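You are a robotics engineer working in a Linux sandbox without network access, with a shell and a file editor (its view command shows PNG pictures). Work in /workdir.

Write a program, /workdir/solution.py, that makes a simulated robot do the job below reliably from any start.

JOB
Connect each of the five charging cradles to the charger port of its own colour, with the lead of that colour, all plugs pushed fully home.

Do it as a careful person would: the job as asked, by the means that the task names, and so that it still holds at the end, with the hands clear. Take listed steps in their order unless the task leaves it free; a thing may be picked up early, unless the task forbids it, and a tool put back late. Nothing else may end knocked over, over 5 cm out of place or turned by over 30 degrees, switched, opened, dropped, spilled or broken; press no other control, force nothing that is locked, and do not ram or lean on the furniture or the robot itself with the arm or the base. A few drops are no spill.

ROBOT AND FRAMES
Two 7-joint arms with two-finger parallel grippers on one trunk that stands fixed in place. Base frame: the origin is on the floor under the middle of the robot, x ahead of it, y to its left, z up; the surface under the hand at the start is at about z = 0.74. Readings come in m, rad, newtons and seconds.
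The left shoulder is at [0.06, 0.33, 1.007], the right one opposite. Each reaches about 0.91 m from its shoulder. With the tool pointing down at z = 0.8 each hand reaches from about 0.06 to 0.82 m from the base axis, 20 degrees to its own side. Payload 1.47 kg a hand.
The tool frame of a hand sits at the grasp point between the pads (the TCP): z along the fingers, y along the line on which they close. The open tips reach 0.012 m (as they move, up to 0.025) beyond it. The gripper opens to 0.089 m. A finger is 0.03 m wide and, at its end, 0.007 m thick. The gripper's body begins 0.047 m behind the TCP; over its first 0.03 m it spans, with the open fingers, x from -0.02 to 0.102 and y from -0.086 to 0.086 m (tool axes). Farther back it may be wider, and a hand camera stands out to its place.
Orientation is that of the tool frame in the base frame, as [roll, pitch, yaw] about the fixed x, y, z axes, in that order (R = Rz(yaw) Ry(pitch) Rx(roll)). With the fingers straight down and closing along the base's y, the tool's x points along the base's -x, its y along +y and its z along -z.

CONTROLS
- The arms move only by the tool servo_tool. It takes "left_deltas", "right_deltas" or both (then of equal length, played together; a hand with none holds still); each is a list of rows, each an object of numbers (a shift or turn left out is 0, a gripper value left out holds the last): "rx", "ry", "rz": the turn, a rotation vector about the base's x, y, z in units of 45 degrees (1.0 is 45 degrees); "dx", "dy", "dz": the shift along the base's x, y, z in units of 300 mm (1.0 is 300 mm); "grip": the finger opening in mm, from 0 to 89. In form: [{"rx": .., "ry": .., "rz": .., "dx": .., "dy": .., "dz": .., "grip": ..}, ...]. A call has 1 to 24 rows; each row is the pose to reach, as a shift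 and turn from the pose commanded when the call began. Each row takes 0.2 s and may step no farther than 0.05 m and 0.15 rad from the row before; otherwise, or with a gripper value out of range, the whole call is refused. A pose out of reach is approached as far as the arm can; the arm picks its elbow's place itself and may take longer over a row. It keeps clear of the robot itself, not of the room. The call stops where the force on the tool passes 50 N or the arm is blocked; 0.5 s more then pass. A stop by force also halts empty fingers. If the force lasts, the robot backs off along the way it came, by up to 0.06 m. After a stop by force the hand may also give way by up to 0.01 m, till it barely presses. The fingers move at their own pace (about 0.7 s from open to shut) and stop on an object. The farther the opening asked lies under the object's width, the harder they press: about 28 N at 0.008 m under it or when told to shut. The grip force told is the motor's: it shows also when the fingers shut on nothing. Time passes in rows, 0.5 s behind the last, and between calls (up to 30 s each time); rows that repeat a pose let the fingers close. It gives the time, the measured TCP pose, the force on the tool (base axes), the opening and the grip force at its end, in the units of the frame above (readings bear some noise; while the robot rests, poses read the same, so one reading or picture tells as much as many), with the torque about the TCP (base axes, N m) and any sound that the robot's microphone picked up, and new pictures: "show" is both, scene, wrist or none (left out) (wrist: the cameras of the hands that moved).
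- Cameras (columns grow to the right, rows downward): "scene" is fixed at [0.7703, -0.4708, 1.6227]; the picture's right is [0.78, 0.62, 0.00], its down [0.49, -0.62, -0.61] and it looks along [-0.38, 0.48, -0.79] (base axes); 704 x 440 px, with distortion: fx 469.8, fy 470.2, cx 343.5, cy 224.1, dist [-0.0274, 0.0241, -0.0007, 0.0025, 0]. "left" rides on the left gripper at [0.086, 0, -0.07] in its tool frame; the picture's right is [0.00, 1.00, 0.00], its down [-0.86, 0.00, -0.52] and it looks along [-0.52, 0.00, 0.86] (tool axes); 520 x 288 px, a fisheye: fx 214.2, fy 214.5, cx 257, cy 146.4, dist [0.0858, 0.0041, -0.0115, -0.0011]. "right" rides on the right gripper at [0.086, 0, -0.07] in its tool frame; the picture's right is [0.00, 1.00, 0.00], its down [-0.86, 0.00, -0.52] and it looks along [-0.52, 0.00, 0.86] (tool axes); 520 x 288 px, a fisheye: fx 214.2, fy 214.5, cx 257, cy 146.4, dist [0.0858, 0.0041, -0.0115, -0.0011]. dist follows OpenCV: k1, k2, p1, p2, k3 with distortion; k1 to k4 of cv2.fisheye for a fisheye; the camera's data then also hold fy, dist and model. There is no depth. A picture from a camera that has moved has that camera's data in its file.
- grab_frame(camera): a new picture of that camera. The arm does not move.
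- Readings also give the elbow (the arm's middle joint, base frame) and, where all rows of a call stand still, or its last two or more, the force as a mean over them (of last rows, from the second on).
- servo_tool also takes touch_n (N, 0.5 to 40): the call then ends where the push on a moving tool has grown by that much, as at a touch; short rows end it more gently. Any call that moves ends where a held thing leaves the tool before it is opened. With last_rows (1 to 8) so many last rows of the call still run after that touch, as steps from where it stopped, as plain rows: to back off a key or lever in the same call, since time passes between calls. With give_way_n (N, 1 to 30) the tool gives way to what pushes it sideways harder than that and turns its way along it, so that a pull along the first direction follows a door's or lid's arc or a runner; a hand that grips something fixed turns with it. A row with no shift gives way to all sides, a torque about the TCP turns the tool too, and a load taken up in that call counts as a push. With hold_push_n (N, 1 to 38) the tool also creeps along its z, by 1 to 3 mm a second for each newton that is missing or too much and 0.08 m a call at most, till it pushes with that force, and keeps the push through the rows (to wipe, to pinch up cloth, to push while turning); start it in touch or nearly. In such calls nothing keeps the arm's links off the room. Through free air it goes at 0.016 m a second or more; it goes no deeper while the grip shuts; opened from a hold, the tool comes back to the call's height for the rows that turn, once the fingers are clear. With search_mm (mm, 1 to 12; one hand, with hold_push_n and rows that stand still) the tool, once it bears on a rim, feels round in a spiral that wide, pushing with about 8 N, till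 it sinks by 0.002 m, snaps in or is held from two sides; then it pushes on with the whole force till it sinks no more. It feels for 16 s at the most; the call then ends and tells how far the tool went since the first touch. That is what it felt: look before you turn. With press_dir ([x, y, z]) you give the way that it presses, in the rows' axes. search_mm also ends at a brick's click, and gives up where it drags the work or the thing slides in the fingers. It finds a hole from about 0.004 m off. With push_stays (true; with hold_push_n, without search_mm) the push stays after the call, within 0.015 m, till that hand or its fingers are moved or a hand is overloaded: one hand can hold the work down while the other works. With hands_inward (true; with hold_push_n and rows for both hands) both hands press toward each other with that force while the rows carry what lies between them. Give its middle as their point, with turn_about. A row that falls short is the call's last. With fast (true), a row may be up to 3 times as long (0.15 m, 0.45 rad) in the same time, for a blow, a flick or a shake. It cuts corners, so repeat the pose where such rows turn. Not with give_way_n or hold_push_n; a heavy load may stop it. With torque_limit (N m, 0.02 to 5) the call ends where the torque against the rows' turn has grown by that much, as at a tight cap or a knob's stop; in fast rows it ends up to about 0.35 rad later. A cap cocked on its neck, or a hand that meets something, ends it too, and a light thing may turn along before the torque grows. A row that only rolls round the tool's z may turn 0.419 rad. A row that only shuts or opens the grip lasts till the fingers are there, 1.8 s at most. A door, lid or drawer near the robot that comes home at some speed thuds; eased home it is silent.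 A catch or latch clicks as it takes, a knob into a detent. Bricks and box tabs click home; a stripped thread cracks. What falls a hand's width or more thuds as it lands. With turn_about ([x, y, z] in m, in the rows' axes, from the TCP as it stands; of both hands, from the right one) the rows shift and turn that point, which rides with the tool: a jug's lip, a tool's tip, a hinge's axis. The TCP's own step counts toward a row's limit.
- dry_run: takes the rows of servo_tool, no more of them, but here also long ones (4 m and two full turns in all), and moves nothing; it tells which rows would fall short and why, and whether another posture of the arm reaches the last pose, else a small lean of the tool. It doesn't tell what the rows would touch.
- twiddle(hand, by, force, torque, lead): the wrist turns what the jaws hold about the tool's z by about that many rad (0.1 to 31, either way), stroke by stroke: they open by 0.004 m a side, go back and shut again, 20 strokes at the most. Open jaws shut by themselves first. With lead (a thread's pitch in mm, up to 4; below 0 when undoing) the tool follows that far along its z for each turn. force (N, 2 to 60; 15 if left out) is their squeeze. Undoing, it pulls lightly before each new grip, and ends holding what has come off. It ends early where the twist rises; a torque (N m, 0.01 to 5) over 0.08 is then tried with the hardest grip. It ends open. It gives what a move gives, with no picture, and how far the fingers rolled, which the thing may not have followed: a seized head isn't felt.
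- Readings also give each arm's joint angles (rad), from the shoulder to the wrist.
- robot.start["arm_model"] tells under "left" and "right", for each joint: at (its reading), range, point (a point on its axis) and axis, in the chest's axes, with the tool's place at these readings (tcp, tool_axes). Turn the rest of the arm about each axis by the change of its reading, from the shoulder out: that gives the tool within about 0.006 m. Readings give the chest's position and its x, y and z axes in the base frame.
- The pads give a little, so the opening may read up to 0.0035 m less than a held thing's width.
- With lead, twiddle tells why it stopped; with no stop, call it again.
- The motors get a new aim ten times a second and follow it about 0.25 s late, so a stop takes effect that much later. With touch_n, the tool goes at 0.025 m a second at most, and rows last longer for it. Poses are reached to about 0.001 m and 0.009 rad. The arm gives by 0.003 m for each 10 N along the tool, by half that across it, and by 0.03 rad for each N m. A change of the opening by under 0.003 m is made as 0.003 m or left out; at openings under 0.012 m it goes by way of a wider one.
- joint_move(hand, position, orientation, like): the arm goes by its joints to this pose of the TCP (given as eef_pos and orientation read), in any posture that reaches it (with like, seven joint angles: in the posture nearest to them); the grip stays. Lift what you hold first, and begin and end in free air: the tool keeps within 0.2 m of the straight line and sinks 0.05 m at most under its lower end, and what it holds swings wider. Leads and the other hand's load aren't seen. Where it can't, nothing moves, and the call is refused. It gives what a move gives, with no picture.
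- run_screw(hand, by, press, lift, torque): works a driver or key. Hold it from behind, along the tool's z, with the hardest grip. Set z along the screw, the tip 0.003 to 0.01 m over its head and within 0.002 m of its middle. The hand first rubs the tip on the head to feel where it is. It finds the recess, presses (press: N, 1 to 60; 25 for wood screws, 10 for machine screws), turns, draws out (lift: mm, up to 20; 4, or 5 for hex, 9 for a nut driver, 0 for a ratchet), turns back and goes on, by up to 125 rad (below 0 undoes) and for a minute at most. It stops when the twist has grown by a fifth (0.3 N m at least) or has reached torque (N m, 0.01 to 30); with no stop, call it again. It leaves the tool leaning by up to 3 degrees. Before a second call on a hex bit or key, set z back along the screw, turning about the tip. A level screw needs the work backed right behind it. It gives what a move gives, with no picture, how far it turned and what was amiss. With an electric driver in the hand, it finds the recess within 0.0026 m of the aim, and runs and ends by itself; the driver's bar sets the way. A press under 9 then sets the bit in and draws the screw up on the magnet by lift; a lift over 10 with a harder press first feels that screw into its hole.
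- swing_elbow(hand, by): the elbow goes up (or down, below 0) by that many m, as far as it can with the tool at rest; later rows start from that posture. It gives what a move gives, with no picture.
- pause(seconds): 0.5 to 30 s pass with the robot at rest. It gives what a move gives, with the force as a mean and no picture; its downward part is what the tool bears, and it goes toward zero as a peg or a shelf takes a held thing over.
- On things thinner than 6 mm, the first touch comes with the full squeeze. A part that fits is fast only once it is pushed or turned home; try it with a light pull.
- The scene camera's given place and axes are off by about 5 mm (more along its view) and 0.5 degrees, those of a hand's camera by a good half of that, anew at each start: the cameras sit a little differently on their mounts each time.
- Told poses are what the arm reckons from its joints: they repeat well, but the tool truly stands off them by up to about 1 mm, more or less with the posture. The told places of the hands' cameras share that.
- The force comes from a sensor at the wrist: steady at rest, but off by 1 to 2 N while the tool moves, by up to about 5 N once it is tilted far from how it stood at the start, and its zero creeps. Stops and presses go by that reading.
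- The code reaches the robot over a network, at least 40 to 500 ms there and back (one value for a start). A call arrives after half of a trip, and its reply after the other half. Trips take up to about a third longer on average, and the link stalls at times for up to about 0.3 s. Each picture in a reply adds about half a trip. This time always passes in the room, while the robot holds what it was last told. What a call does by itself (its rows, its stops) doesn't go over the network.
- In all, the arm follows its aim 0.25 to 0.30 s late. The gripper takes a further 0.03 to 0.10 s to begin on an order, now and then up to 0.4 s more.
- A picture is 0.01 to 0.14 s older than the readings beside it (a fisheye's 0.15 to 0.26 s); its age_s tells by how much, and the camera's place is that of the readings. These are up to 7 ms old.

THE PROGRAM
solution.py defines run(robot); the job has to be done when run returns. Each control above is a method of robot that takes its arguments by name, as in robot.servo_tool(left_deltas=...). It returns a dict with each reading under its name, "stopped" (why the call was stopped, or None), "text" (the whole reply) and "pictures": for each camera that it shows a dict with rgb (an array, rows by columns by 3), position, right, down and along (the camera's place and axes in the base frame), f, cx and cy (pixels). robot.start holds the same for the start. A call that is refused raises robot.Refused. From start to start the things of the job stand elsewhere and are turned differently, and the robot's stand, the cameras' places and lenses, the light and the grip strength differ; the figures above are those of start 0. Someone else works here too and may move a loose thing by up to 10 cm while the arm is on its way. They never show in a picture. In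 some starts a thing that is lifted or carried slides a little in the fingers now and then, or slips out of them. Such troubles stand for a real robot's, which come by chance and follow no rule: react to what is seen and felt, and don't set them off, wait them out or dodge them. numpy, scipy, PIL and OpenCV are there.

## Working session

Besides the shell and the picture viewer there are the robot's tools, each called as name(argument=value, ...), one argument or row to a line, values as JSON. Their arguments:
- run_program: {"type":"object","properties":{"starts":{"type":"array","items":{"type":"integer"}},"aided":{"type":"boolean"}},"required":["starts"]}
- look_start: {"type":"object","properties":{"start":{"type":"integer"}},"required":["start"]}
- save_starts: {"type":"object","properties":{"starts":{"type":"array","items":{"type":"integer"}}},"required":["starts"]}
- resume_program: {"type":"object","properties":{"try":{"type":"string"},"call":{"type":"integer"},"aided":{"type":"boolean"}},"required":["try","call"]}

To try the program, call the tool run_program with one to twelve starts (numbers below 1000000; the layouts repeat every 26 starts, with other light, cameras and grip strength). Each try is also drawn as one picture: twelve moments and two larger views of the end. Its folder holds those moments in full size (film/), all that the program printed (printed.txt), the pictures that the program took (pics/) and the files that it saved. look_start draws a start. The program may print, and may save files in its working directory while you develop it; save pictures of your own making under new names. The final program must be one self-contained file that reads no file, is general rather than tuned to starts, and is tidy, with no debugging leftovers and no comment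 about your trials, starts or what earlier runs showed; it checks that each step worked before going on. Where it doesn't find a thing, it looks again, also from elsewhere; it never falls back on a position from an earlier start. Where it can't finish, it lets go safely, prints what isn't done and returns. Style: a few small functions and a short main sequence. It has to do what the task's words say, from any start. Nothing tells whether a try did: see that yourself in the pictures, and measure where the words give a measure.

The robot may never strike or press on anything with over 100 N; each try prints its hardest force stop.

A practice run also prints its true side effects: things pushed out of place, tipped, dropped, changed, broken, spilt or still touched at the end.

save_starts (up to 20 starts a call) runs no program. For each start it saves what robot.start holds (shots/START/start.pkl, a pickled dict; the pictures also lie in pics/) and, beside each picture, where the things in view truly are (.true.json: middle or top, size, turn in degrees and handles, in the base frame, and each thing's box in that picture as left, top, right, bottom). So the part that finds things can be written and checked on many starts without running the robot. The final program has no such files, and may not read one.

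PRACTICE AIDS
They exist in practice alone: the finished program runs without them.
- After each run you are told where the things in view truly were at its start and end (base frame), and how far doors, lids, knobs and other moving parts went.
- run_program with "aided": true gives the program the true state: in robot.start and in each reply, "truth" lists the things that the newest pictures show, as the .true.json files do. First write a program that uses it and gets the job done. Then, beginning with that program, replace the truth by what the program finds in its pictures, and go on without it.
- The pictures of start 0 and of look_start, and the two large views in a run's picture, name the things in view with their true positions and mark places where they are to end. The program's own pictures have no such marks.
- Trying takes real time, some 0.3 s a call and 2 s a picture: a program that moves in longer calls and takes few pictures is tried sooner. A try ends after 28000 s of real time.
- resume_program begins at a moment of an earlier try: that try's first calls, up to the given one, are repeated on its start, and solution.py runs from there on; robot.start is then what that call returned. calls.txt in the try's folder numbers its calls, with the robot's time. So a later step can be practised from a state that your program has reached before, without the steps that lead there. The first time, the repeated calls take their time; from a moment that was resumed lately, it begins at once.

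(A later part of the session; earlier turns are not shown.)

```bash
cd /workdir; sed -n 380,760p main.py
```

```text
def find_hole(view, colour, guess):
    """The middle of a socket's hole near the guess, or None."""
    offsets = np.arange(-80, 81) * 0.0002
    face = view.sample(view.rgb.max(2), guess + grid(0, offsets, offsets[:, None]))
    radius = np.hypot(offsets[45:-45], offsets[45:-45, None])
    template = (radius > 0.003) & (radius < 0.0039) if colour == "black" else radius > 0.0032
    template = cv2.GaussianBlur(np.float32(template), (0, 0), 0.6 * view.pixel_size(guess) / 0.0002)
    _, score, _, (column, row) = cv2.minMaxLoc(cv2.matchTemplate(face, template, cv2.TM_CCOEFF_NORMED))
    ray = guess + [0, offsets[column + 35], offsets[row + 35]] - view.position
    log("hole", colour, round(score, 2), (view.position + ray * (SOCKET_Z - view.position[2]) / ray[2]).round(4), quiet=True)
    return view.position + ray * (SOCKET_Z - view.position[2]) / ray[2] if score > 0.4 else None


def onto_line(sockets):
    """The sockets moved onto the straight line that they form, and the yaw that points into them."""
    points = np.array(list(sockets.values()))
    line = least_squares(lambda k: np.polyval(k, points[:, 1]) - points[:, 0], [0, np.median(points[:, 0])],
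                         loss="soft_l1", f_scale=0.001).x
    return {name: np.array([np.polyval(line, y), y, z]) for name, (_, y, z) in sockets.items()}, -np.arctan(line[0])


# ---------------------------------------------------------------- finding the plugs

def cord_shown(view, colour, place, yaw, ahead=-BODY - 0.023):
    """How well a cord of this colour shows in line with a plug of this place and yaw: behind it, or this far ahead."""
    strip = grid(ahead + np.arange(-0.009, 0.0091, 0.002)[:, None], np.arange(-0.006, 0.0061, 0.001), -0.002)
    return ramp(view.sample(view.colours[colour], placed(strip, place, yaw)).max(1), 0, 0.4).mean()


def fit_plugs(view, colour, middle):
    """The plug, or the pair of plugs side by side, that best explains the colour round a point of the table."""
    def poses(state):
        return [(middle + [x / 1000, y / 1000, 0] + 0.013 * heading(yaw / 10), wrap(yaw / 10)) for x, y, yaw in state.reshape(-1, 3)]

    def depth(places, parts=PLUG_PARTS):
        return view.depth_inside([placed(part, *pose) for pose in places for part in parts], window)

    def misfit(state, blur):
        return (soft(depth(poses(state)), blur) - shown) * seen

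    def best_fit(asides):
        starts = [np.ravel([(-aside * np.sin(yaw), aside * np.cos(yaw), 10 * yaw) for aside in asides])
                  for yaw in np.pi + np.arange(24) * np.pi / 12]
        costs = np.array([np.sum(misfit(state, 1.5) ** 2) for state in starts])
        dips = [i for i in np.argsort(costs) if costs[i] <= min(costs[i - 1], costs[(i + 1) % len(costs)])][:4]
        fits = [least_squares(misfit, starts[i], args=(1.0,), max_nfev=15, ftol=1e-4) for i in {*dips, dips[0] - 12}]
        return poses(min(fits, key=lambda fit: fit.cost - 4e-5 / pixel ** 2 * cord_shown(view, colour, *poses(fit.x)[0])).x)

    def spill(places):
        rim = abs(depth(places) + 1 + 0.0015 / pixel) < 0.0015 / pixel
        return shown[rim].sum() / max(rim.sum(), 1)

    def filled(pose):
        body = depth([pose], PLUG_PARTS[:1]) > 0.7
        return shown[body].sum() / max(seen[body].sum(), 0.7 * BODY * PLUG_WIDTH / pixel ** 2)

    window, pixel = view.window(middle, 0.045), view.pixel_size(middle)
    shown = ramp(view.colours[colour][window], 0, 0.8)
    seen = 1 - np.max([view.colours[other][window] for other in COLOURS if other not in (colour, "black")], 0)
    fits = [best_fit([0])]
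    if spill(fits[0]) > 0.14 and filled(fits[0][0]) > 0.6:
        fits.append(best_fit([-7, 7]))
    rated = [[Plug(*pose, filled(pose) - 0.6 * spill(fit) - 0.15 * cord_shown(view, colour, *pose, 0.017)) for pose in fit]
             for fit in fits]
    return max(rated, key=lambda plugs: min(plug.quality for plug in plugs))


def find_plugs(view, colour, ground):
    """Plugs of a colour that lie on the open part of this ground."""
    plane, open_part = ground
    shown = view.sample(view.colours[colour], plane)
    blobs = cv2.GaussianBlur(shown, (0, 0), 4.5) - 0.6 * cv2.GaussianBlur(shown, (0, 0), 14)
    peaks = np.argwhere((blobs == cv2.dilate(blobs, np.ones((17, 17)))) & (blobs > 0.28) & open_part)
    peaks = sorted(map(tuple, peaks), key=lambda at: -blobs[at])[:5]
    return distinct([plug for at in peaks for plug in fit_plugs(view, colour, plane[at]) if plug.quality > FAINT])


def stray_end(view, colour, line, outward):
    """Stands in for a plug out of sight: the place where a cord of this colour best crosses a line of points."""
    yaws, steps = outward + np.arange(-8, 9) * 0.15, np.arange(0, 0.03, 0.002)[:, None]
    shown = ramp(view.colours[colour], 0.4 * (colour == "black"), 0.7)
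    scores = np.array([view.sample(shown, line[:, None] - 0.004 * UP - steps * heading(yaw)).mean(1) for yaw in yaws])
    turn, at = np.unravel_index(scores.argmax(), scores.shape)
    return Plug(line[at], wrap(yaws[turn]), 0.68 * scores.max())


def distinct(plugs):
    """The plugs, surest first, without those whose body would lie in that of a surer one."""
    def gap(*pair):
        a, b = (placed(grid(-np.arange(0.004, BODY, 0.004), 0, 0), plug.place, plug.yaw) for plug in pair)
        return np.linalg.norm(a - b[:, None], axis=2).min()

    kept = []
    for plug in sorted(plugs, key=lambda plug: -plug.quality):
        if all(gap(plug, other) > 0.008 for other in kept):
            kept.append(plug)
    return kept


def middle_of(plug):
    return plug.place - BODY / 2 * heading(plug.yaw)


def hold_on(plug, back):
    return Hold(back, plug.place - back * heading(plug.yaw), plug.yaw)


def trace_lead(view, colour, plug):
    """Yields the holds along a lead from the face of its plug, as far as its cord shows."""
    point, yaw = plug.place, plug.yaw
    bends, steps = np.linspace(-0.6, 0.6, 25), np.arange(0.003, 0.018, 0.002)[:, None, None]
    shown = view.colours[colour] + 0.25 * foreign(view, colour)
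    for back in np.arange(0.002, 0.17, 0.002):
        if back > BODY + RELIEF:
            scores = view.sample(shown, point - 0.002 * UP - steps * heading(yaw + bends)).mean(0) - 0.25 * abs(bends)
            if scores.max() < 0.15:
                return
            yaw += 0.5 * bends[scores.argmax()]
        point = point - 0.002 * heading(yaw)
        yield Hold(back, point, yaw)


def foreign(view, colour, among=COLOURS):
    """Where the picture shows other leads; what is only half black is shadow."""
    return np.max([ramp(shown, *((0.7, 0.95) if other == "black" else (0.2, 0.6))) * (other in among)
                   for other, shown in view.colours.items() if other != colour], 0)


def clutter(view, colour, hold):
    """How much of the ground that each finger takes at this hold is covered, or not seen."""
    aside = np.arange(-0.0165, 0.017, 0.001)
    ground = placed(grid(np.arange(-0.018, 0.0181, 0.002), aside[:, None], -0.002), hold.point, hold.yaw)
    own = ramp(view.sample(view.colours[colour], ground), 0.6, 0.9) * (abs(aside[:, None]) > 0.008)
    covered = view.sample(foreign(view, colour) + 0.1 * (1 - view.clear), ground) + own
    return covered.reshape(2, -1).mean(1)


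def crossing(view, colour, plug, leads, reach):
    """How far behind its face a plug is last crossed: by anything on its body, by these leads on its cord; else 0."""
    hidden = foreign(view, colour) if colour == "black" else view.clear - view.colours[colour]
    tied = hidden * (cv2.dilate(foreign(view, colour, leads), np.ones((5, 5))) > 0.5)
    crossed = [back for back, point, _ in trace_lead(view, colour, plug) if 0.003 < back < reach and view.sample(
        hidden if back < BODY - 0.003 else tied, (point + np.interp(back, [BODY, 0.04], [0.005, -0.003]) * UP)[None, None]) > 0.65]
    return max(crossed, default=0)


# ---------------------------------------------------------------- the bench

class Bench:
    """Both arms, and what they know of the row of sockets."""

    def __init__(self, robot):
        self.arms = [Arm(robot, "left"), Arm(robot, "right")]
        self.sockets, self.filled, self.plugs, self.views = {}, set(), {}, []
        self.setbacks, self.draws, self.checked = Counter(), Counter(), False
        self.failed_holds, self.misses, self.used_spots = [], [], []
        self.yaw = self.face = self.middle = 0.0

    def survey(self):
        """Calibrates the cameras and finds the row, looking from more places while a socket is missing."""
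        views = []
        for arm in self.arms:
            arm.unwind()
            shots = []
            for x, y, z, tilt, opening in ((0.53, 0.14, 0.9, 0, WIDE), (0.5, 0.14, 0.88, 0.6, WIDE),
                                           (0.5, 0.31, 0.88, 0.6, OPENING), (0.53, 0.31, 0.9, 0, OPENING)):
                arm.go(np.array([x, y * arm.side, z]), 0, tilt, grip=opening)
                shots.append(arm.photograph())
            arm.camera.calibrate([shots[:2], shots[2:]])
            views += [View(arm.camera, shot) for shot in shots[1:3]]
        found = find_faces(views)
        for y in (0.38, 0.2, 0.05):
            if len(found) < len(COLOURS) * len(KINDS):
                found = find_faces(views := views + [self.look_from(arm, [0.48, y * arm.side, 0.88], 0.5) for arm in self.arms])
        if len(found) > 1:
            self.sockets, self.yaw = onto_line(found)
            self.face, self.middle, _ = np.median(list(self.sockets.values()), 0)

    def measure_sockets(self, arm):
        """Finds the hole of each socket that this hand reaches, from the pose in which it will bring the plug."""
        holes = {}
        self.make_room(arm, arm.shoulder * 0.75)
        arm.unwind()
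        for name, guess in sorted(self.sockets.items(), key=lambda item: -arm.side * item[1][1]):
            tilt = arm.tilt_for((guess, self.yaw))
            for standoff in (0.05, 0.035, 0.065) if tilt is not None else ():
                self.make_room(arm, guess)
                arm.go_with(guess - standoff * heading(self.yaw), self.yaw, tilt, grip=WIDE)
                if (hole := find_hole(arm.look(), name[0], guess)) is not None:
                    holes[name] = hole
                    break
        arm.sockets = onto_line(holes)[0] if len(holes) > 2 else holes
        log("sockets", arm.name, {k: v.round(4).tolist() for k, v in arm.sockets.items()}, np.degrees(self.yaw).round(1), quiet=True)

    def make_room(self, arm, place):
        """Takes the other hand out of the way to this place."""
        other = self.arms[self.arms[0] is arm]
        if other.side * (other.position[1] - place[1]) < 0.3 or other.position[2] < TABLE + 0.15:
            other.rise(TABLE + 0.15)
            y = other.side * max(other.side * place[1] + 0.32, other.side * self.middle + 0.2)
            other.go(np.array([0.42, y, TABLE + 0.22]), 0, TILTS[2])

    def look_from(self, arm, place, tilt):
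        self.make_room(arm, place)
        arm.rise(TABLE + 0.13)
        arm.go(np.array(place), 0, tilt, grip=WIDE)
        view = arm.look()
        arm.unwind()
        return view

    def heard_pop(self):
        return any(arm.heard_pop for arm in self.arms)

    def all_filled(self):
        return len(self.filled) == len(self.sockets)

    def empty_sockets(self, colour):
        return [name for name in self.sockets if name[0] == colour and name not in self.filled]

    def middle_for(self, colour):
        return np.mean([point[1] for name, point in self.sockets.items() if name[0] == colour])

    def seated(self, colour):
        return [self.sockets[name] for name in self.filled if name[0] == colour]

    def ends(self, colour):
        """The places of a lead's plugs, loose or plugged in."""
        return [plug.place for plug in self.plugs[colour]] + self.seated(colour)

    def in_row(self, points, margin):
        """Whether points lie within this margin of the room that the cradles, the charger and the appliances take."""
        ys, depth = [point[1] for point in self.sockets.values()], (points - [self.face, self.middle, 0]) @ heading(self.yaw)
        return ((depth > -margin) & (points[..., 1] > min(ys) - 0.035 - margin) & (points[..., 1] < max(ys) + 0.035 + margin)
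                & (points[..., 2] < TABLE + np.where(depth > 0.06, 0.2, 0.08)))

    def under_loop(self, colour, points):
        """Whether points lie on the V-shaped ground that this lead's cord will take once both its ends are in."""
        ys = [point[1] for name, point in self.sockets.items() if name[0] == colour]
        if len(ys) < 2:
            return np.zeros(points.shape[:-1], bool)
        half = np.ptp(ys) / 2
        apex = BODY + RELIEF + np.sqrt(max((SPAN / 2) ** 2 - half ** 2, 0))
        return self.face - points[..., 0] < np.interp(abs(points[..., 1] - np.mean(ys)), [0, half, half + 0.025],
                                                      [apex + 0.025, 0.085, 0.04], right=-1)

    def find_loose_plugs(self):
        """Finds the plugs that lie on the table; looks from more places while one is unsure."""
        wanted = {colour: len(self.empty_sockets(colour)) for colour in COLOURS}
        found, self.views = {colour: [] for colour in COLOURS}, []
        for back, aside, height in ((0.19, 0.19, 0.23), (0.13, 0.35, 0.17), (0.13, 0.06, 0.17), (0.24, 0.25, 0.19)):
            for arm in sorted(self.arms, key=lambda arm: arm.position[2]):
                self.views.append(self.look_from(arm, [max(self.face - back, 0.4), self.middle + arm.side * aside, TABLE + height], 0))
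                for colour in filter(wanted.get, COLOURS):
                    found[colour] = distinct(found[colour] + self.sightings(self.views[-1], colour))
            if all(sum(plug.quality > SURE for plug in found[colour]) >= wanted[colour] for colour in COLOURS):
                break
        self.plugs = {colour: found[colour][:wanted[colour]] for colour in COLOURS}
        for colour in filter(wanted.get, COLOURS):
            log("plugs", colour, [show(p) for p in found[colour]], truth=colour)
        log("joints", *[np.round(arm.joints, 1) for arm in self.arms], quiet=True)

    def sightings(self, view, colour):
        """The likely plugs in a view; once the sockets are checked, also faint ones and cords that leave the open table."""
        plugs = [plug for plug in find_plugs(view, colour, self.open_table(view.position, 0.4)) if not self.in_row(middle_of(plug), 0)]
        ys = view.position[1] + np.arange(-0.3, 0.3, 0.001)
        for back, outward in ((0.315, np.pi), (0.02, 0.0)) if self.checked else ():
            line = [point for point in grid(self.face - back, ys, PLUG_Z) if all(distance(point, end) > 0.08 for end in self.seated(colour))]
            plugs.append(stray_end(view, colour, np.array(line), outward))
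        plugs = [plug._replace(quality=plug.quality - 0.2 * sum(name == colour and distance(place, plug.place) < 0.03 for name, place in self.misses))
                 for plug in plugs if plug.quality > FAINT and all(distance(plug.place, end) < SPAN + 0.08 for end in self.seated(colour))]
        return [plug for plug in plugs if self.checked or plug.quality > LIKELY]

    def open_table(self, centre, reach):
        """A millimetre grid over the table round this point, and where on it a plug can lie."""
        xs = np.arange(max(centre[0] - reach, self.face - 0.34), min(centre[0] + reach, self.face + 0.07), 0.001)
        plane = grid(xs[:, None], centre[1] + np.arange(-reach, reach, 0.001), PLUG_Z)
        return plane, ~self.in_row(plane, 0.008) & (abs(plane[..., 1] - self.middle) < 0.6)

    def clear_of_row(self, grasp, margin=ROW_MARGINS[0]):
        outline = np.vstack([*hand_parts(OPENING)[:-1], box((-0.02, 0.11), (-0.086, 0.086), (-0.047,))])
        points = tool_place(grasp.place, grasp.yaw, grasp.tilt) + outline @ tool_rotation(grasp.yaw, grasp.tilt).T
        return not self.in_row(points, margin).any()

    def can_hold(self, grasp):
        return grasp.arm.reaches(grasp.place, grasp.yaw, grasp.tilt) and self.clear_of_row(grasp)

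    def direct_grasp(self, plug, socket):
        """The best grasp in which one hand can take the plug to the socket, or None."""
        grasps = []
        for arm in self.arms:
            yaw = arm.nearest_yaw(plug.place, plug.yaw)
            place = middle_of(plug) + BODY / 2 * heading(yaw)
            if socket in arm.sockets and abs(wrap(yaw - plug.yaw)) < ASKEW:
                tilt = arm.tilt_for((place, yaw), (arm.sockets[socket], self.yaw))
                grasps += [] if tilt is None else [Grasp(arm, place, yaw, tilt, direct=True)]
        return min(filter(self.clear_of_row, grasps), default=None, key=lambda grasp: (
            grasp.tilt + 3 * abs(wrap(grasp.yaw - plug.yaw)) + 0.1 * distance(grasp.arm.shoulder, grasp.arm.sockets[socket])))

    def shifting_grasps(self, hold, stop, margin=ROW_MARGINS[0]):
        """The grasps of a lead at this hold, first those that serve best to lay it down near the stop."""
        options = []
        for arm, flipped in itertools.product(self.arms, (False, True)):
            yaw = arm.nearest_yaw(hold.point, hold.yaw + np.pi * flipped)
            askew, place = abs(wrap(yaw - hold.yaw - np.pi * flipped)), hold.point + BY_BODY * heading(yaw)
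            tilt = arm.tilt_for((place, yaw))
            if askew < ASKEW and tilt is not None:
                lower = 0 if hold.back == BY_BODY else fingertip_clearance(tilt) - 0.0007
                if self.clear_of_row(grasp := Grasp(arm, place - lower * UP, yaw, tilt, flipped, hold.back), margin):
                    options.append((flipped + askew + tilt - 0.5 * arm.side * (stop[1] + place[1]), grasp))
        return [grasp for _, grasp in sorted(options, key=lambda option: option[0])]

    def drawn_back(self, grasp):
        """The grasp moved along the held cord till its plug lies where the fingers were, or None."""
        backward = grasp.yaw + np.pi * (not grasp.flipped)
        goals = (grasp._replace(place=grasp.place + (grasp.back + 0.02) * heading(backward + turn) + 0.015 * UP,
                                yaw=grasp.arm.nearest_yaw(grasp.place, grasp.yaw + turn / 2))
                 for turn in sorted(np.arange(-5, 6) * 0.3, key=abs))
        return next((goal for goal in goals if self.can_hold(goal) and 0.04 < self.face - goal.place[0] < 0.3), None)

    def bare_spot(self, grasp, move):
        """The grasp's (place, yaw) that lays its plug on bare table near the move's stop, outside the loops, or None."""
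        xs, ys = self.face + np.arange(-0.32, 0, 0.002), self.middle + np.arange(-0.54, 0.54, 0.002)
        plane = grid(xs[:, None], ys, PLUG_Z)
        taken, seen = np.any([[view.sample(image, plane) * (abs(ys - view.position[1]) < 0.33) > level
                               for image, level in ((np.max(list(view.colours.values()), 0), 0.3), (view.clear, 0.99))]
                              for view in self.views], 0)
        loops = [self.under_loop(colour, plane + [0.03, 0, 0]) for colour in COLOURS
                 if colour == move.room_for or not self.empty_sockets(colour)]
        other_end = max(self.ends(move.colour), key=lambda end: distance(end, move.plug.place))
        costs = (2 * cv2.GaussianBlur(np.float32(taken | ~seen), (0, 0), 8) + np.linalg.norm(plane - move.stop, axis=2)
                 + cv2.blur(np.float32(np.any(loops or [0 * seen], 0)), (9, 9))
                 + 2 * np.maximum(np.linalg.norm(plane - other_end, axis=2) - (SPAN - 0.04), 0))
        costs += 0.1 * sum(np.linalg.norm(plane - spot, axis=2) < 0.04 for colour, spot in self.used_spots if colour == move.colour)
        if move.room_for:
            costs += 0.3 * ramp(np.sign(move.plug.place[1] - other_end[1]) * (ys - other_end[1]), 0.05, 0)
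        spots, costs = plane[28:-35:3, ::3].reshape(-1, 3), costs[28:-35:3, ::3].ravel()
        bend = move.plug.place - SPAN / 2 * heading(move.plug.yaw)
        for spot in spots[np.argsort(costs)]:
            yaw = np.clip(np.arctan2(spot[1] - bend[1], 0.2), -0.7, 0.7)
            hand_yaw = grasp.arm.nearest_yaw(spot, yaw + np.pi * grasp.flipped)
            yaw = hand_yaw - np.pi * grasp.flipped
            place = spot + (BODY / 2 - grasp.back) * heading(yaw) + BY_BODY * heading(hand_yaw)
            if self.can_hold(grasp._replace(place=place, yaw=hand_yaw)) and (
                    move.room_for or all(self.direct_grasp(Plug(spot + [0.025, y, 0], yaw, 1), move.socket) for y in (-0.02, 0.02))):
                self.used_spots.append((move.colour, spot))
                return place, hand_yaw
        return None


# ---------------------------------------------------------------- choosing a move

def in_the_way(bench, colour):
    """The loose plugs of other leads, each with its colour, that this lead's cord would come to lie over.

    One whose cord runs under this lead is left out: carrying it aside would wind the two cords together.
    """
    def runs_under(other, plug):
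        view = min(bench.views, key=lambda view: distance(view.position, plug.place))
        return crossing(view, other, plug, [colour], 0.13) > BODY

    return [(other, plug) for other, plugs in bench.plugs.items() for plug in plugs if other != colour
            and bench.under_loop(colour, np.array([plug.place + BARREL * heading(plug.yaw), middle_of(plug)])).any()
            and not runs_under(other, plug)]


def haul(bench, colour):
    """How far, and which way, a lead has to travel along the row."""
    return bench.middle_for(colour) - np.mean([end[1] for end in bench.ends(colour)])


def effort(bench, colour):
    """Low for a lead that is begun or has little in its way, high for one that has to cross the others."""
    far = abs(haul(bench, colour))
    return len(in_the_way(bench, colour)) + 2 * len(bench.empty_sockets(colour)) + 6 * (far > 0.18) + far + bench.setbacks[colour]


def lead_move(bench, colour):
    """The next move of a lead.  It keeps its U without a twist: the plug on the side it travels to goes first."""
    way = np.sign(haul(bench, colour)) or 1
    plugs = sorted(bench.plugs[colour], key=lambda plug: way * plug.place[1])
    names = sorted(bench.empty_sockets(colour), key=lambda name: way * bench.sockets[name][1])
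```

```bash
cd /workdir; sed -n 760,1095p main.py
```

```text
    names = sorted(bench.empty_sockets(colour), key=lambda name: way * bench.sockets[name][1])
    if len(plugs) == 1:
        name = min(names, key=lambda name: distance(bench.sockets[name], plugs[0].place))
        return Move(colour, plugs[0], name, True, bench.sockets[name] - [0.2, 0, 0])
    near, far = (bench.sockets[name] for name in names)
    slack = distance(far, plugs[0].place) < SPAN
    if not slack and (way * (plugs[1].place[1] - near[1]) > -0.05 or distance(plugs[0].place, plugs[1].place) > 0.28):
        return Move(colour, plugs[0], names[0], distance(near, plugs[1].place) < SPAN, near - [0.2, 0.1 * way, 0])
    return Move(colour, plugs[1], names[1], slack, near - [0.22, -0.04 * way, 0])


def next_move(bench):
    """Goes on with the easiest lead, but first takes plugs out of its way; None if no plug is left to move."""
    bench.find_loose_plugs()
    colours = [colour for colour in COLOURS if bench.plugs[colour] and bench.setbacks[colour] < 14]
    if not colours:
        return None
    colour = min(colours, key=lambda colour: effort(bench, colour))
    log("effort", {c: round(effort(bench, c), 1) for c in colours}, quiet=True)
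    for other, plug in sorted(in_the_way(bench, colour), key=lambda item: -abs(item[1].place[1] - bench.middle_for(colour))):
        if bench.setbacks[other] < 4:
            return Move(other, plug, None, False, middle_of(plug), colour)
    return lead_move(bench, colour)


# ---------------------------------------------------------------- handling a plug

def hover(bench, grasp, opening=OPENING):
    """Brings the open hand above a grasp, by way of a fresh posture if the arm winds up; tells whether it got there."""
    arm = grasp.arm
    for last_try in (False, True):
        bench.make_room(arm, grasp.place)
        arm.rise(TABLE + 0.11)
        arrived = arm.go_with(np.array([*grasp.place[:2], PLUG_Z + HOVER]), grasp.yaw, grasp.tilt, grip=opening)
        if last_try or not arm.wound_up():
            return arrived
        arm.unwind()


def grasp_for(bench, move, hold, margin=ROW_MARGINS[0]):
    """The best grasp at this hold, if possible one that goes straight home; None if there is none."""
    direct = move.homeward and hold.back == BY_BODY and bench.direct_grasp(move.plug, move.socket)
    return direct or next((grasp for grasp in bench.shifting_grasps(hold, move.stop, margin)
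                           if hold.back <= BY_BODY or bench.drawn_back(grasp)), None)


def close_look(bench, grasp, move):
    """Sights the plug from above this grasp, and from beside it while glare or a cord blurs it; gives view and plug, or None."""
    middle, best = middle_of(move.plug), (None, None)
    for aside in (0, 0.08, -0.08):
        stand = grasp._replace(place=grasp.place + aside * heading(grasp.yaw + np.pi / 2))
        quality = best[1].quality if best[1] else 0
        if aside == 0 or (quality < SHARP and bench.can_hold(stand)):
            hover(bench, stand)
            view = grasp.arm.look()
            found = [plug for plug in find_plugs(view, move.colour, bench.open_table(middle, 0.04)) if plug.quality > LIKELY]
            log("inspect" if aside == 0 else "beside", grasp.arm.name, [show(p) for p in found], truth=move.colour)
            plug = min(found, key=lambda plug: distance(middle_of(plug), middle) - 0.1 * plug.quality, default=None)
            if aside == 0 or (plug and plug.quality > quality + 0.06):
                best = view, plug
    return best


def inspect(bench, move):
    """Looks at the plug from close by, following it if it lies elsewhere; gives the view and the plug, or Nones.

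    If only a cord shows there, a plug of quality 0 is put at its end.
    """
    seen = None, None
    for _ in range(3):
        guess = move.plug
        behind = (grasp for back in (0.03, 0.06, 0.09)
                  for grasp in bench.shifting_grasps(Hold(BY_BODY, middle_of(guess) - [back, 0, 0], 0), move.stop))
        grasp = grasp_for(bench, move, hold_on(guess, BY_BODY)) or next(behind, None)
        if grasp is None:
            break
        view, plug = close_look(bench, grasp, move)
        if not plug:
            cord = stray_end(view, move.colour, placed(grid(0, np.arange(-0.03, 0.03, 0.001), 0), guess.place, guess.yaw), guess.yaw)
            hidden = Plug(cord.place + (BODY + RELIEF) * heading(cord.yaw), cord.yaw, 0)
            return (view, hidden) if bench.checked and not seen[0] and cord.quality > FAINT else seen
        seen, move = (view, plug), move._replace(plug=plug)
        if distance(plug.place, guess.place) < 0.008 and abs(wrap(plug.yaw - guess.yaw)) < 0.25:
            break
    return seen


def choose_hold(bench, view, move):
    """The plug's body if that lies free; else its barrel or cord, where the fingers have room.  Gives hold and grasp.

    Only leads that are plugged in count as pinning its cord: a loose one would be dragged along by drawing the plug back.
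    """
    def cost(hold):
        failures = sum(distance(hold.point, point) < 0.008 for point in bench.failed_holds)
        if hold.back == BY_BODY:
            return 0.4 * (failures + bool(crossed or clutter(view, colour, hold).min() > 0.035))
        return (0.4 * failures + 0.15 * bench.draws[colour] + abs(hold.back - BY_BODY) + 3 * clutter(view, colour, hold).sum()
                + 0.25 * (hold.back >= BY_CORD and not crossed))

    colour, plug = move.colour, move.plug
    fixed = [other for other in COLOURS if not bench.empty_sockets(other)]
    crossed = crossing(view, colour, plug, fixed, BY_CORD) if plug.quality else BODY + RELIEF
    holds = [hold for hold in trace_lead(view, colour, plug) if hold.back > max(crossed, BODY) + FINGER_HALF + 0.002]
    holds += [hold_on(plug, BY_BODY)] * bool(plug.quality) + [hold_on(plug, BY_BARREL)] * (not crossed)
    log("crossed", round(crossed, 3), clutter(view, colour, hold_on(plug, BY_BODY)).round(3), [(round(h.back, 3), round(cost(h), 2)) for h in sorted(holds, key=cost)[:3]], len(holds))
    choices = sorted((cost(hold) + 0.5 * (margin < 0), margin, hold.back, hold) for hold in holds for margin in ROW_MARGINS)
    options = ((hold, grasp_for(bench, move, hold, margin)) for _, margin, _, hold in choices)
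    return next((option for option in options if option[1]), (None, None))


def holds_lead(arm):
    return arm.shut and 0.001 < arm.width < 1.5 * PLUG_WIDTH


def holds_plug(arm):
    """Whether the fingers hold a plug's body: by its sides or, where a twisted cord has rolled it, by its edges."""
    return holds_lead(arm) and arm.width > PLUG_WIDTH - 0.0016


def let_go(arm):
    arm.grip(OPENING)
    arm.shift(HOVER * UP, touch_n=TUG)


def pinch(bench, grasp, opening=OPENING):
    """Brings the fingers down and closes them, unless they meet something; gives how far above their aim they stand."""
    arm, goal = grasp.arm, tool_place(grasp.place, grasp.yaw, grasp.tilt)
    if hover(bench, grasp, opening) and arm.go(goal + 0.012 * UP, grasp.yaw, grasp.tilt, touch_n=4):
        arm.settle_at(goal + 0.012 * UP, grasp.yaw, grasp.tilt)
        arm.shift((goal[2] - arm.position[2]) * UP, pace=0.003, touch_n=4)
        if arm.stopped:
            arm.shift(0.001 * UP)
        if arm.position[2] - goal[2] < CORD:
            arm.grip(0)
    log("pick", round(1000 * grasp.back), arm.name, "tilt", np.degrees(grasp.tilt).round(), "yaw", np.degrees(grasp.yaw).round(), "flip", grasp.flipped,
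        "off", (1000 * (arm.position - goal)).round(1), "w", arm.width, "F", arm.force, held=grasp)
    return arm.position[2] - goal[2]


def draw_back(bench, grasp):
    """Draws the held lead along its cord till its plug lies where the fingers were; tells whether that worked."""
    arm, goal = grasp.arm, bench.drawn_back(grasp)
    arm.shift(0.012 * UP, touch_n=TUG)
    drawn = arm.go_with(goal.place, goal.yaw, goal.tilt, touch_n=TUG)
    log("pull", drawn, goal and goal.place - grasp.place, arm.position, "w", arm.width, "F", arm.force)
    return drawn and holds_lead(arm)


def carry(bench, grasp, place, yaw):
    """Takes the held plug over the leads to above this pose; stops where a cord tugs or it leaves the fingers."""
    arm = grasp.arm
    bench.make_room(arm, place)
    goal = tool_place(np.array([*place[:2], PLUG_Z + CARRY]), yaw, grasp.tilt)
    lifted = np.array([min(arm.position[0], bench.face - 0.06), arm.position[1], goal[2]])
    arrived = holds_lead(arm) and arm.go(lifted, touch_n=TUG) and holds_lead(arm) and arm.go(goal, yaw, grasp.tilt, touch_n=TUG)
    log("carry", arrived, arm.position, "w", arm.width, "F", arm.force, held=grasp)
    return arrived and holds_lead(arm)


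def lay_down(arm):
    """Lowers the held plug till it lies on the table, and lets go."""
    if holds_lead(arm):
        arm.shift((tool_place((PLUG_Z + 0.0005) * UP, arm.yaw, arm.tilt)[2] - arm.position[2]) * UP, pace=0.005, touch_n=3)
    log("lay", arm.position, "w", arm.width, "F", arm.force)
    let_go(arm)


def shift_plug(bench, grasp, move):
    """Lays the held plug on a bare place, or else back where it was; tells which."""
    pose = bench.bare_spot(grasp, move)
    log("spot", pose)
    arrived = pose is not None and carry(bench, grasp, *pose)
    if not arrived:
        carry(bench, grasp, grasp.place, grasp.yaw)
    lay_down(grasp.arm)
    return arrived


def push(arm, ahead, least):
    """Pushes the plug on till it snaps home or stands firm against at least this force; gives whether it snapped, and its travel."""
    idle = arm.force
    arm.shift(0.022 * ahead, pace=0.0015, touch_n=2.5)
    start, snapped, load, advance = arm.position, arm.snapped, 0, np.inf
    steps = [(round((idle - arm.force) @ ahead, 1), arm.position.tolist())]
    for _ in range(14):
        if snapped or load > FULL_PUSH or (advance < 0.0006 and load > max(least, 7 + 3000 * distance(arm.position, start))):
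            break
        before = arm.position
        arm.shift(0.003 * ahead, pace=0.0015)
        snapped, load, advance = arm.snapped, (idle - arm.force) @ ahead, (arm.position - before) @ ahead
        steps.append((round(load, 1), round(1000 * advance, 1), snapped))
    if snapped:
        arm.shift(0.002 * ahead)
    travel = (arm.position - start) @ ahead
    log("press" if least else "push", snapped, round(1000 * travel, 1), steps, "F", arm.force - idle, "end", arm.position)
    arm.shift(-max((idle - arm.force) @ ahead - 3, 0) / ARM_STIFFNESS * ahead, pace=0.004)
    return snapped, travel


def insert(bench, grasp, socket, high):
    """Pushes the plug, held before its socket and this far down the fingers, home; tells whether it snapped in."""
    arm, yaw, ahead, left = grasp.arm, bench.yaw, heading(bench.yaw), heading(bench.yaw + np.pi / 2)
    before = arm.sockets[socket] - (BARREL + 0.007) * ahead
    bench.checked = False
    for aside, up, pitch in AIMS:
        reach = Rotation.from_rotvec(-pitch * left).apply(tool_place(high * UP, yaw, grasp.tilt))
        aim = before + aside * left + up * UP + reach, yaw, grasp.tilt + pitch
        if not (arm.go(*aim, touch_n=TUG) and holds_plug(arm)):
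            break
        arm.settle_at(*aim)
        log("aim", socket, aside, up, pitch, held=grasp, picture=True)
        snapped, travel = push(arm, ahead, 0)
        if not snapped and travel > 0.005:
            arm.grip(OPENING - 0.004)
            arm.shift(-0.004 * ahead)
            arm.grip(0)
            snapped, _ = push(arm, ahead, 0)
        if snapped:
            let_go(arm)
            bench.filled.add(socket)
            return True
        arm.go(*aim, pace=0.005)
    return False


def take(bench, grasp, move):
    """Picks the plug up by its body and takes it home, or to a better place; tells whether that worked."""
    arm = grasp.arm
    high = pinch(bench, grasp, OPENING - 0.004)
    if not holds_plug(arm):
        let_go(arm)
        return False
    if not grasp.direct:
        return shift_plug(bench, grasp, move)
    if not carry(bench, grasp, arm.sockets[move.socket] - 0.055 * heading(bench.yaw), bench.yaw):
        carry(bench, grasp, grasp.place, grasp.yaw)
        lay_down(arm)
        return False
    if insert(bench, grasp, move.socket, high - 0.55 * max(arm.width - PLUG_WIDTH, 0)):
        return True
    shift_plug(bench, grasp, move)
    return False


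def free_plug(bench, grasp, move):
    """Takes a plug by its barrel or cord away from what hems it in; tells whether that worked."""
    pinch(bench, grasp, NARROW)
    free = holds_lead(grasp.arm) and (grasp.back == BY_BARREL or draw_back(bench, grasp))
    if free and grasp.back < BY_CORD:
        return shift_plug(bench, grasp, move)
    lay_down(grasp.arm)
    return free


def fish_out(bench, grasp, move):
    """Lifts a cord till its hidden plug dangles, and trails that onto the table; tells whether that worked."""
    arm = grasp.arm
    pinch(bench, grasp, NARROW)
    top = np.array([bench.face - 0.17, arm.position[1], TABLE + 0.22])
    along = np.array([0.02, np.clip(move.stop[1] - top[1], -0.15, 0.15), -0.13])
    lifted = holds_lead(arm) and arm.go(top, touch_n=1.5 * TUG) and arm.go(top + along, touch_n=TUG)
    log("pull", lifted, "fish", arm.position, "w", arm.width, "F", arm.force)
    lay_down(arm)
    return lifted


def make_move(bench, move):
    """Has a close look at the plug and moves it, or frees it first; notes what fails so as not to repeat it."""
    colour, (view, plug) = move.colour, inspect(bench, move)
    if not (plug and plug.quality):
        bench.misses.append((colour, move.plug.place))
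    move = move._replace(plug=plug)
    hold, grasp = choose_hold(bench, view, move) if plug else (None, None)
    if grasp is None:
        bench.setbacks[colour] += 1
        return
    by_body = hold.back == BY_BODY
    if not (take if by_body else free_plug if plug.quality else fish_out)(bench, grasp, move):
        bench.failed_holds.append(hold.point)
        bench.setbacks[colour] += 0.5
    bench.draws[colour] = 0 if by_body else bench.draws[colour] + 1
    bench.setbacks[colour] += 0.5 * (not by_body) + 0.2 * (by_body and not grasp.direct)


def check_sockets(bench):
    """Grips the plug in each socket and presses it fully home; notes which sockets hold one."""
    for arm in bench.arms:
        arm.heard_pop = False
    for socket in sorted(bench.sockets, key=lambda name: bench.sockets[name][1]):
        arm = min((arm for arm in bench.arms if socket in arm.sockets), default=None,
                  key=lambda arm: distance(arm.shoulder, arm.sockets[socket]))
        if arm is not None:
            place = arm.sockets[socket] - 0.001 * heading(bench.yaw) - 0.003 * UP
            high = pinch(bench, Grasp(arm, place, bench.yaw, arm.tilt_for((arm.sockets[socket], bench.yaw))))
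            if holds_plug(arm):
                push(arm, heading(bench.yaw), FIRM_PUSH)
                bench.filled.add(socket)
            elif arm.shut and arm.width < CORD and high < CORD:
                bench.filled.discard(socket)
            let_go(arm)
    bench.checked = True
    log("CHECK", len(bench.filled))


def connect_all(bench):
    """Moves plugs till none is left loose, checking the sockets then and whenever a plug is heard to pop out."""
    checks = 0
    for _ in range(MOST_MOVES):
        move = None if bench.heard_pop() or bench.all_filled() else next_move(bench)
        if move:
            log("MOVE", move.colour, move.socket[1] if move.socket else "X", show(move.plug), move.stop.round(3), move.homeward, move.room_for)
            make_move(bench, move)
        else:
            check_sockets(bench)
            bench.setbacks.clear()
            checks += 1
            if (bench.all_filled() and not bench.heard_pop()) or checks == MOST_CHECKS:
                return


def run(robot):
    bench = Bench(robot)
    try:
        bench.survey()
        for arm in bench.arms:
            bench.measure_sockets(arm)
        connect_all(bench)
    except robot.Refused as refusal:
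        print("stopped, because a move was refused:", refusal)
    for arm in bench.arms:
        if holds_lead(arm):
            lay_down(arm)
        arm.rise(TABLE + 0.25)
    for name in itertools.product(COLOURS, KINDS):
        if name not in bench.filled:
            print("not done: the %s %s is not plugged in" % name)
```

```bash
cd /workdir; cat tools/dev.py; cat tools/ed.py; cat tools/res.py; cat tools/lg.sh; cat tools/resume.py; cat tools/top.py
```

```text
# ================================================================ DEV ONLY
import time as _time
_S = dict(truth=[], clock=0, t0=_time.time(), n=0, calls=0)
np.set_printoptions(suppress=True, linewidth=250, legacy="1.25")
_lines = []


def show(p):
    return "(%.4f %.4f %.0fd q%.2f)" % (*p.place[:2], np.degrees(p.yaw), p.quality)


def _true_plugs(colour=None):
    out = []
    for t in _S["truth"] or []:
        if t["name"].endswith("plug") and (colour is None or t["name"].startswith(colour)):
            y = np.radians(t["yaw"] + 90)
            out.append((np.array(t["centre"]) + 0.013 * heading(y), y, t["tilt"], t["name"]))
    return out


def log(*words, quiet=False, truth=None, held=None, picture=False):
    words = list(words)
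    if held is not None and _S["aided"]:
        arm = held.arm
        _S["robot"].grab_frame(camera=arm.name)
        exp = arm.position - tool_place(np.zeros(3), arm.yaw, arm.tilt)
        ps = _true_plugs()
        if ps:
            p = min(ps, key=lambda p: distance(p[0], exp))
            words += ["| INHAND", (1000 * (p[0] - exp) @ about_z(arm.yaw)).round(1), "dyaw %.0f tilt %.0f" % (np.degrees(wrap(p[1] - arm.yaw)), p[2]), p[0].round(4)]
    if truth and _S["aided"]:
        words += ["| TRUE"] + ["(%.4f %.4f %.3f %.0fd t%.0f)" % (*p[0], np.degrees(wrap(p[1])), p[2]) for p in _true_plugs(truth)]
    line = "%6.1f #%d %s" % (_S["clock"], _S["calls"], " ".join(map(str, words)))
    with open("log.txt", "a") as f:
        f.write(line + "\n")


class _Spy:
    def __init__(self, robot):
        self._r, self.start, self.Refused = robot, robot.start, robot.Refused

    def __getattr__(self, name):
        def call(**kw):
            r = getattr(self._r, name)(**kw)
            _S["calls"] += 1
            _S["clock"] = r.get("clock", _S["clock"])
            if r.get("truth") is not None:
                _S["truth"] = r["truth"]
            if r.get("stopped") and not ("touch_n" in kw and kw["touch_n"] == 2.5):
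                log("  STOP", r["stopped"])
            for l in r["text"].split("\n"):
                if l.startswith("heard") and "snap" not in l or "out of reach" in l:
                    log("  ", l)
            return r
        return call


_look = Arm.look
def _spy_look(self):
    import pickle, os
    shot = self.photograph()
    pickle.dump((self.name, self.camera.place, self.camera.axes, tuple(shot[:3]) + (np.uint8(shot.rgb),), _S["truth"]), open("shot%04d.pkl" % _S["calls"], "wb"))
    return View(self.camera, shot)
Arm.look = _spy_look

_run = run
def run(robot):
    import pickle, traceback
    spy = _Spy(robot)
    _S.update(robot=spy, aided="truth" in robot.start)
    pickle.dump(robot.start, open("start.pkl", "wb"))
    try:
        _run(spy)
    except Exception:
        log(traceback.format_exc())
        print(traceback.format_exc())
    print("clock %.0f wall %.0f calls %d" % (_S["clock"], _time.time() - _S["t0"], _S["calls"]))


RESUME = None
#RESUME#
if RESUME:
    _camera_init = Camera.__init__
    def _arm_init(self, robot, name, init=Arm.__init__):
        lens = dict(RESUME["lenses"][name], rgb=np.zeros((288, 520, 3)), position=np.zeros(3), right=[1, 0, 0], down=[0, 1, 0], along=[0, 0, 1])
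        robot.start = dict(robot.start, pictures={name: lens})
        init(self, robot, name)
    Arm.__init__ = _arm_init
    def _survey(self):
        for arm in self.arms:
            arm.camera.place, arm.camera.axes = map(np.array, RESUME["mounts"][arm.name])
            arm.sockets = {k: np.array(v) for k, v in RESUME["sockets"][arm.name].items()}
            self.sockets.update(arm.sockets)
        self.face, self.middle, _ = np.median(list(self.sockets.values()), 0)
        self.filled = set(RESUME["filled"])
    Bench.survey, Bench.measure_sockets = _survey, lambda self, arm: None
s=open('/workdir/main.py').read()
def rep(a,b,n=1):
    global s
    assert s.count(a)>=1,a
    assert n is None or s.count(a)==n,(a,s.count(a))
    s=s.replace(a,b)
def between(a,b,new):
    global s
    i=s.index(a); j=s.index(b,i); s=s[:i]+new+s[j:]
def save(): open('/workdir/main.py','w').write(s)
import sys,glob,re
# res.py runprefix : one line of events per try
for d in sorted(glob.glob(f'/workdir/runs/{sys.argv[1]}*'),key=lambda d:int(d.split('start')[-1])):
    out=[]; L=open(d+'/log.txt').read().split('\n'); chk=0
    for l in L:
        w=l.split()
        if len(w)<3: continue
        k=w[2]
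        if k=='MOVE': out.append(' '+w[3][:3].replace('bla','k').replace('gre','g').replace('red','r').replace('yel','y').replace('blu','b')+w[4][0].upper()+w[1][1:]+':'); mv=True
        elif k=='inspect': out.append('' if w[4].strip()!='[]' else 'i0')
        elif k=='pick':
            wd=float(w[w.index('w')+1]); b=int(w[3])
            if b!=20: out.append('h%d(w%.0f)'%(b,wd*1000))
            elif abs(wd-.012)>=.0016: out.append('(w%.0f)'%(wd*1000))
        elif k=='carry' and w[3]=='False': out.append('!c')
        elif k=='lay': out.append('L')
        elif k=='push': out.append('S' if w[3]=='True' else 'x')
        elif k=='unwind': out.append('u')
        elif k=='refused': out.append('REF')
        elif k=='pull': out.append('D' if w[3]=='True' else '!d')
        elif k=='press': out.append('s' if w[3]=='True' else '.' if abs(float(w[4]))<2.5 else '[%.0f]'%float(w[4]))
        elif 'out of reach' in l: out.append('R')
        elif k=='Traceback': out.append('TRACE')
        elif k=='heard:' or k=='heard': out.append('<'+w[-1][:6]+'>')
        elif k=='CHECK': out.append('='+w[3])
    print(d.split('/')[-1].replace('_start','_'),'FAIL' if 'not done' in open(d+'/printed.txt').read() else 'ok','|',''.join(out))
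#!/bin/bash
# lg.sh run from to [width]
awk -v a=$2 -v b=$3 '{n=substr($2,2)+0; if(n>=a&&n<=b)print}' /workdir/runs/$1/log.txt | grep -v -E ' (face|hole|sockets|mount) ' | sed -e 's/: the force on the tool changed.*/ touch/' -e 's/\[(.*)\] F/F/' | cut -c1-${4:-190}
import sys; sys.path.insert(0,'/workdir/tools')
from sh import *
# resume.py 015_start16 call : builds solution.py with the bench's state at that call
run,call=sys.argv[1],int(sys.argv[2]); R=dict(mounts={},sockets={},filled=set()); aim=None
for n in shots(run):
    name,pl,ax,*_=pickle.load(open(f'/workdir/runs/{run}/shot{n:04d}.pkl','rb')); R['mounts'][name]=(pl.tolist(),ax.tolist())
for l in open(f'/workdir/runs/{run}/log.txt'):
    w=l.split()
    if len(w)<4 or not w[1].startswith('#') or int(w[1][1:])>call: continue
    if w[2]=='sockets': R['sockets'][w[3]]=eval(l[l.index('{'):l.rindex('}')+1])
    if w[2]=='aim': aim=eval(w[3]+w[4])
    if w[2]=='push' and w[3]=='True': R['filled'].add(aim)
st=pickle.load(open(f'/workdir/runs/{run}/start.pkl','rb'))
R['lenses']={h:{k:np.array(st['pictures'][h][k]).tolist() for k in ('f','fy','cx','cy','dist')} for h in ('left','right')}
print(R['filled'])
open('/workdir/solution.py','w').write(open('/workdir/main.py').read()+open('/workdir/tools/dev.py').read().replace('#RESUME#','RESUME = '+repr(R)))
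import sys; sys.path.insert(0,'/workdir/tools')
from sh import *
import re
def row(run):
    for l in open(f'/workdir/runs/{run}/log.txt'):
        if ' sockets left' in l:
            d=eval(l[l.index('{'):l.rindex('}')+1]); p=d['blue','cradle']; return p[0],p[1]-0.255
def top(run,ns,res=0.0018):
    face,c=row(run); S=shots(run)
    xs=face+np.arange(0.06,-0.42,-res); ys=c+np.arange(0.52,-0.52,-res)
    G=m.grid(xs[:,None],ys,0.745); best=np.zeros(G.shape[:2]); img=np.zeros(G.shape,np.float32)
    for n in ns:
        v=view(run,n); w=(v.sample(v.clear,G)>0.99)/np.linalg.norm(G-v.position,axis=2); k=w>best
        img[k]=v.sample(v.rgb,G)[k]; best=np.maximum(best,w)
    img=np.ascontiguousarray(img[:,:,::-1].astype(np.uint8))
    for d in (0,.1,.2,.3):
        r=int((0.06+d)/res); img[r,::6]=255
    for y in np.arange(-.4,.5,.1): img[::6,int((0.52-y)/res)]=255
    cv2.putText(img,f'{run[1:3]}_{run[9:]}:{ns[-1]}',(5,img.shape[0]-6),0,0.55,(255,255,255),2)
    return img
def overviews(run):
    """pairs of consecutive overview shots"""
    S=shots(run); P={n:pickle.load(open(f'/workdir/runs/{run}/shot{n:04d}.pkl','rb')) for n in S}
    hi=[n for n in S if P[n][3][0][2]>0.93]
    return [(a,b) for a,b in zip(hi,hi[1:]) if P[a][0]!=P[b][0] and S.index(b)==S.index(a)+1]
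if __name__=='__main__':
    o=[]
    for a in sys.argv[2:]:
        r,n=a.split(':'); k,s=r.split('_'); run='%03d_start%s'%(int(k),s); O=overviews(run)
        for p in (O if n=='all' else [min(O,key=lambda p:abs(p[1]-int(q))) for q in n.split(',')]): o.append(top(run,p))
    mont(o,'/workdir/v/a.png',int(sys.argv[1]),{'1':2,'2':1.4,'3':1.0,'4':0.8}[sys.argv[1]])
```

```bash
cd /workdir; python tools/res.py 024 | cut -c1-900
```

```text
024_60 ok | uu kC89:(w20) kC109:h58(w3)DL rX149:L gC174:S gP207:S rP242:S rC274:S kC308:(w20) kC341:(w20) kC382:h42(w8)DL kC423:S kP472:L kP502:Lu kP545:(w20) kP574:h42(w7)DLu kP637:(w20)u kP664:h-18(w6)L kP695:S bC727:L yC756:uuL bP799:S bC833:S yP900:S yC933:S.[4]......[6][7]=10
024_68 ok | uu kC95:S kP127:h-18(w5)L kP154:h-18(w5)L kP203:h-18(w5)L kP236:(w17)S rX270:L gP294:S gC335:S yX370:L rC395:S rP429:S bC463:L bP489:S bC525:S yC563:L yP587:S yC620:uuSRu..........=10
024_90 ok | uu gP97:S gC134:S bX170:h42(w8)DL kC195:S kP227:S yX265:h48(w6)DL rC290:uS rP327:h136(w0)Lu rP350:h138(w0)L rP372:h152(w14)L rP397:h126(w0)L rP421:h126(w0)L rP441:h124(w0)L rP469:h132(w0)L rP494:h122(w0)L rP523:h130(w0)L yC550:L yP578:S yC611:uuS rP655:h104(w14)L bC681:L bP707:uxxS bC766:(w15)xxxxxxxxL bC897:xS rP943:h100(w14)Lu rP975:h110(w14)L rP999:h90(w2)!dL<pop> rP1024:i0...(w0).(w0)....=8 bP1180:S rP1218:(w17)xS.....(w17).....=10
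024_131 ok | uu rX97:L gC121:S gP157:S kC192:S kP223:S yX257:L yX280:L rC304:uh44(w6)DL rC334:S rP367:S bC401:L bP425:S bC461:uuS yC504:u(w20) yC539:h42(w7)DL yP573:S yC607:uuSu..........=10
024_132 ok | uu gX80:L kP110:S kC142:S yX174:L rC197:S rP230:S gP264:xxxS gC328:S bC360:L bP384:S bC417:S yC449:Lu yP476:S yC507:S..........=10
024_142 ok | uu gP97:S gC133:S yX172:h52(w3)DL rC197:S rP231:h148(w0)Lu rP265:h154(w0)L rP287:h160(w0)L bX309:h42(w8)DL kC334:S kP368:(w20) kP394:h42(w8)DLu kP431:uu(w20) kP459:h42(w6)DL kP497:S rP534:h136(w0)L rP556:h136(w0)L rP576:h148(w0)L rP596:h130(w0)L rP618:h158(w0)L rP641:h126(w0)L yC666:L yP690:S yC724:uuS rP774:h124(w14)L bC794:uL bP822:S bC860:uuS rP906:uh116(w0)L rP931:h124(w0)L rP952:h112(w2)!dL<pop> rP975:S..(w0)[4]......=9 gP1169:h84(w0)L gP1199:h90(w0)L gP1227:u gP1246: gP1262: gP1278: gP1294:h72(w14)L gP1316:uh100(w2)!dL<pop> gP1347:h86(w14)L..(w0).(w0).(w0)...=7 gX1515:uh100(w2)DL yP1542:uuS kP1596:uuuuuh-18(w5)L kP1667:uuS gP1718:xxxxxxxxL gP1835:S..........=10
024_146 ok | uu kC95:S kP127:h-18(w6)L kP154:h58(w2)DL kP215:xS rX262:L gP286:S gC326:S yX359:L rC382:S rP419:uS bC462:L bP491:S bC524:S yC559:L yP583:S yC620:uuSRu..........=10
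024_151 ok | uu gC92:S gP130:S kP166:S kC206:S yX238:L yX265:L rC292:S rP325:S bC357:L bP381:S bC417:uuRL bC453:RL bC482:RL bC509:uS yC552:L yP576:S yC609:uuSu..........=10
024_154 ok | uu gX89:L kC115:S kP157:S yX195:L rC220:S rP254:Su gP293:S gC325:S yC360:h42(w7)D!cL yX389:L bC414:L bP440:S bC473:uuS yC520:uL yP556:S yC594:S..........=10
024_156 ok | uu kC92:S kP129:S rC163:S rP201:S gC236:S gP276:(w20) gP296:h92(w3)DLu gP324:S yC358:h-18(w6)L bC382:L bP408:Su bC447:uuR!cL bC486:L bC511:xS yP557:S yC592:S..........=10
024_168 ok | uu gP97:S gC131:S bX165:h42(w8)DL kC190:S kP227:S yX267:h42(w7)DL rC292:uS rP331:h136(w0)L rP353:h138(w0)Lu rP378:h128(w0)L rP402:h144(w0)L rP422:h152(w13)L rP442:h118(w13)L rP462:h122(w13)L rP487:h114(w0)L rP510:h126(w13)L yC532:L yP556:S yC592:uuS rP633:h104(w3)!dL<pop> bC656:Lu..(w0)(w0).(w0)..(w0).=6 gP810:h92(w3)DLu gP840:S rP874:Lu rP902:uuS bP944:uS bC991:S..[3].u.[4]....=10
024_194 ok | uu gP97:S gC133:S bX172:h42(w8)DL kC199:S kP231:(w20) kP265:h-18(w5)Lu kP302:uuuS yX356:h46(w6)DL rC381:S rP413:uh132(w0)L rP437:h134(w0)L rP461:h122(w0)L rP483:h140(w0)L rP508:h120(w0)L rP537:h122(w0)L rP564:h110(w14)L rP590:h116(w14)L rP614:h94(w2)!dL<pop> yC637:L.(w0)(w0)(w0).(w0)(w0).(w0).=4 rX785:Lu gP817:h50(w14)L gP839:h92(w3)DL rP862:h-18(w5)L rP886:xS gP933:h44(w7)DL gP959:S yP997:S yC1031:uuxxxxxxxxL yC1134:uuxxxxxxxxL yC1241:xxxxxxxxL yC1333:uxxxxxxxxL yC1435:uuuuu(w20) yC1513:uuuh42(w6)DL yC1559:uuu(w16)xxxxxxxxLu yC1710:uuxxxxxxxxL yC1837:xxxxxxxxL yC1972:uuxxxxxxxxL yC2095:uuuS bC2178:L bP2204:S bC2242:uuS....u......=10
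```

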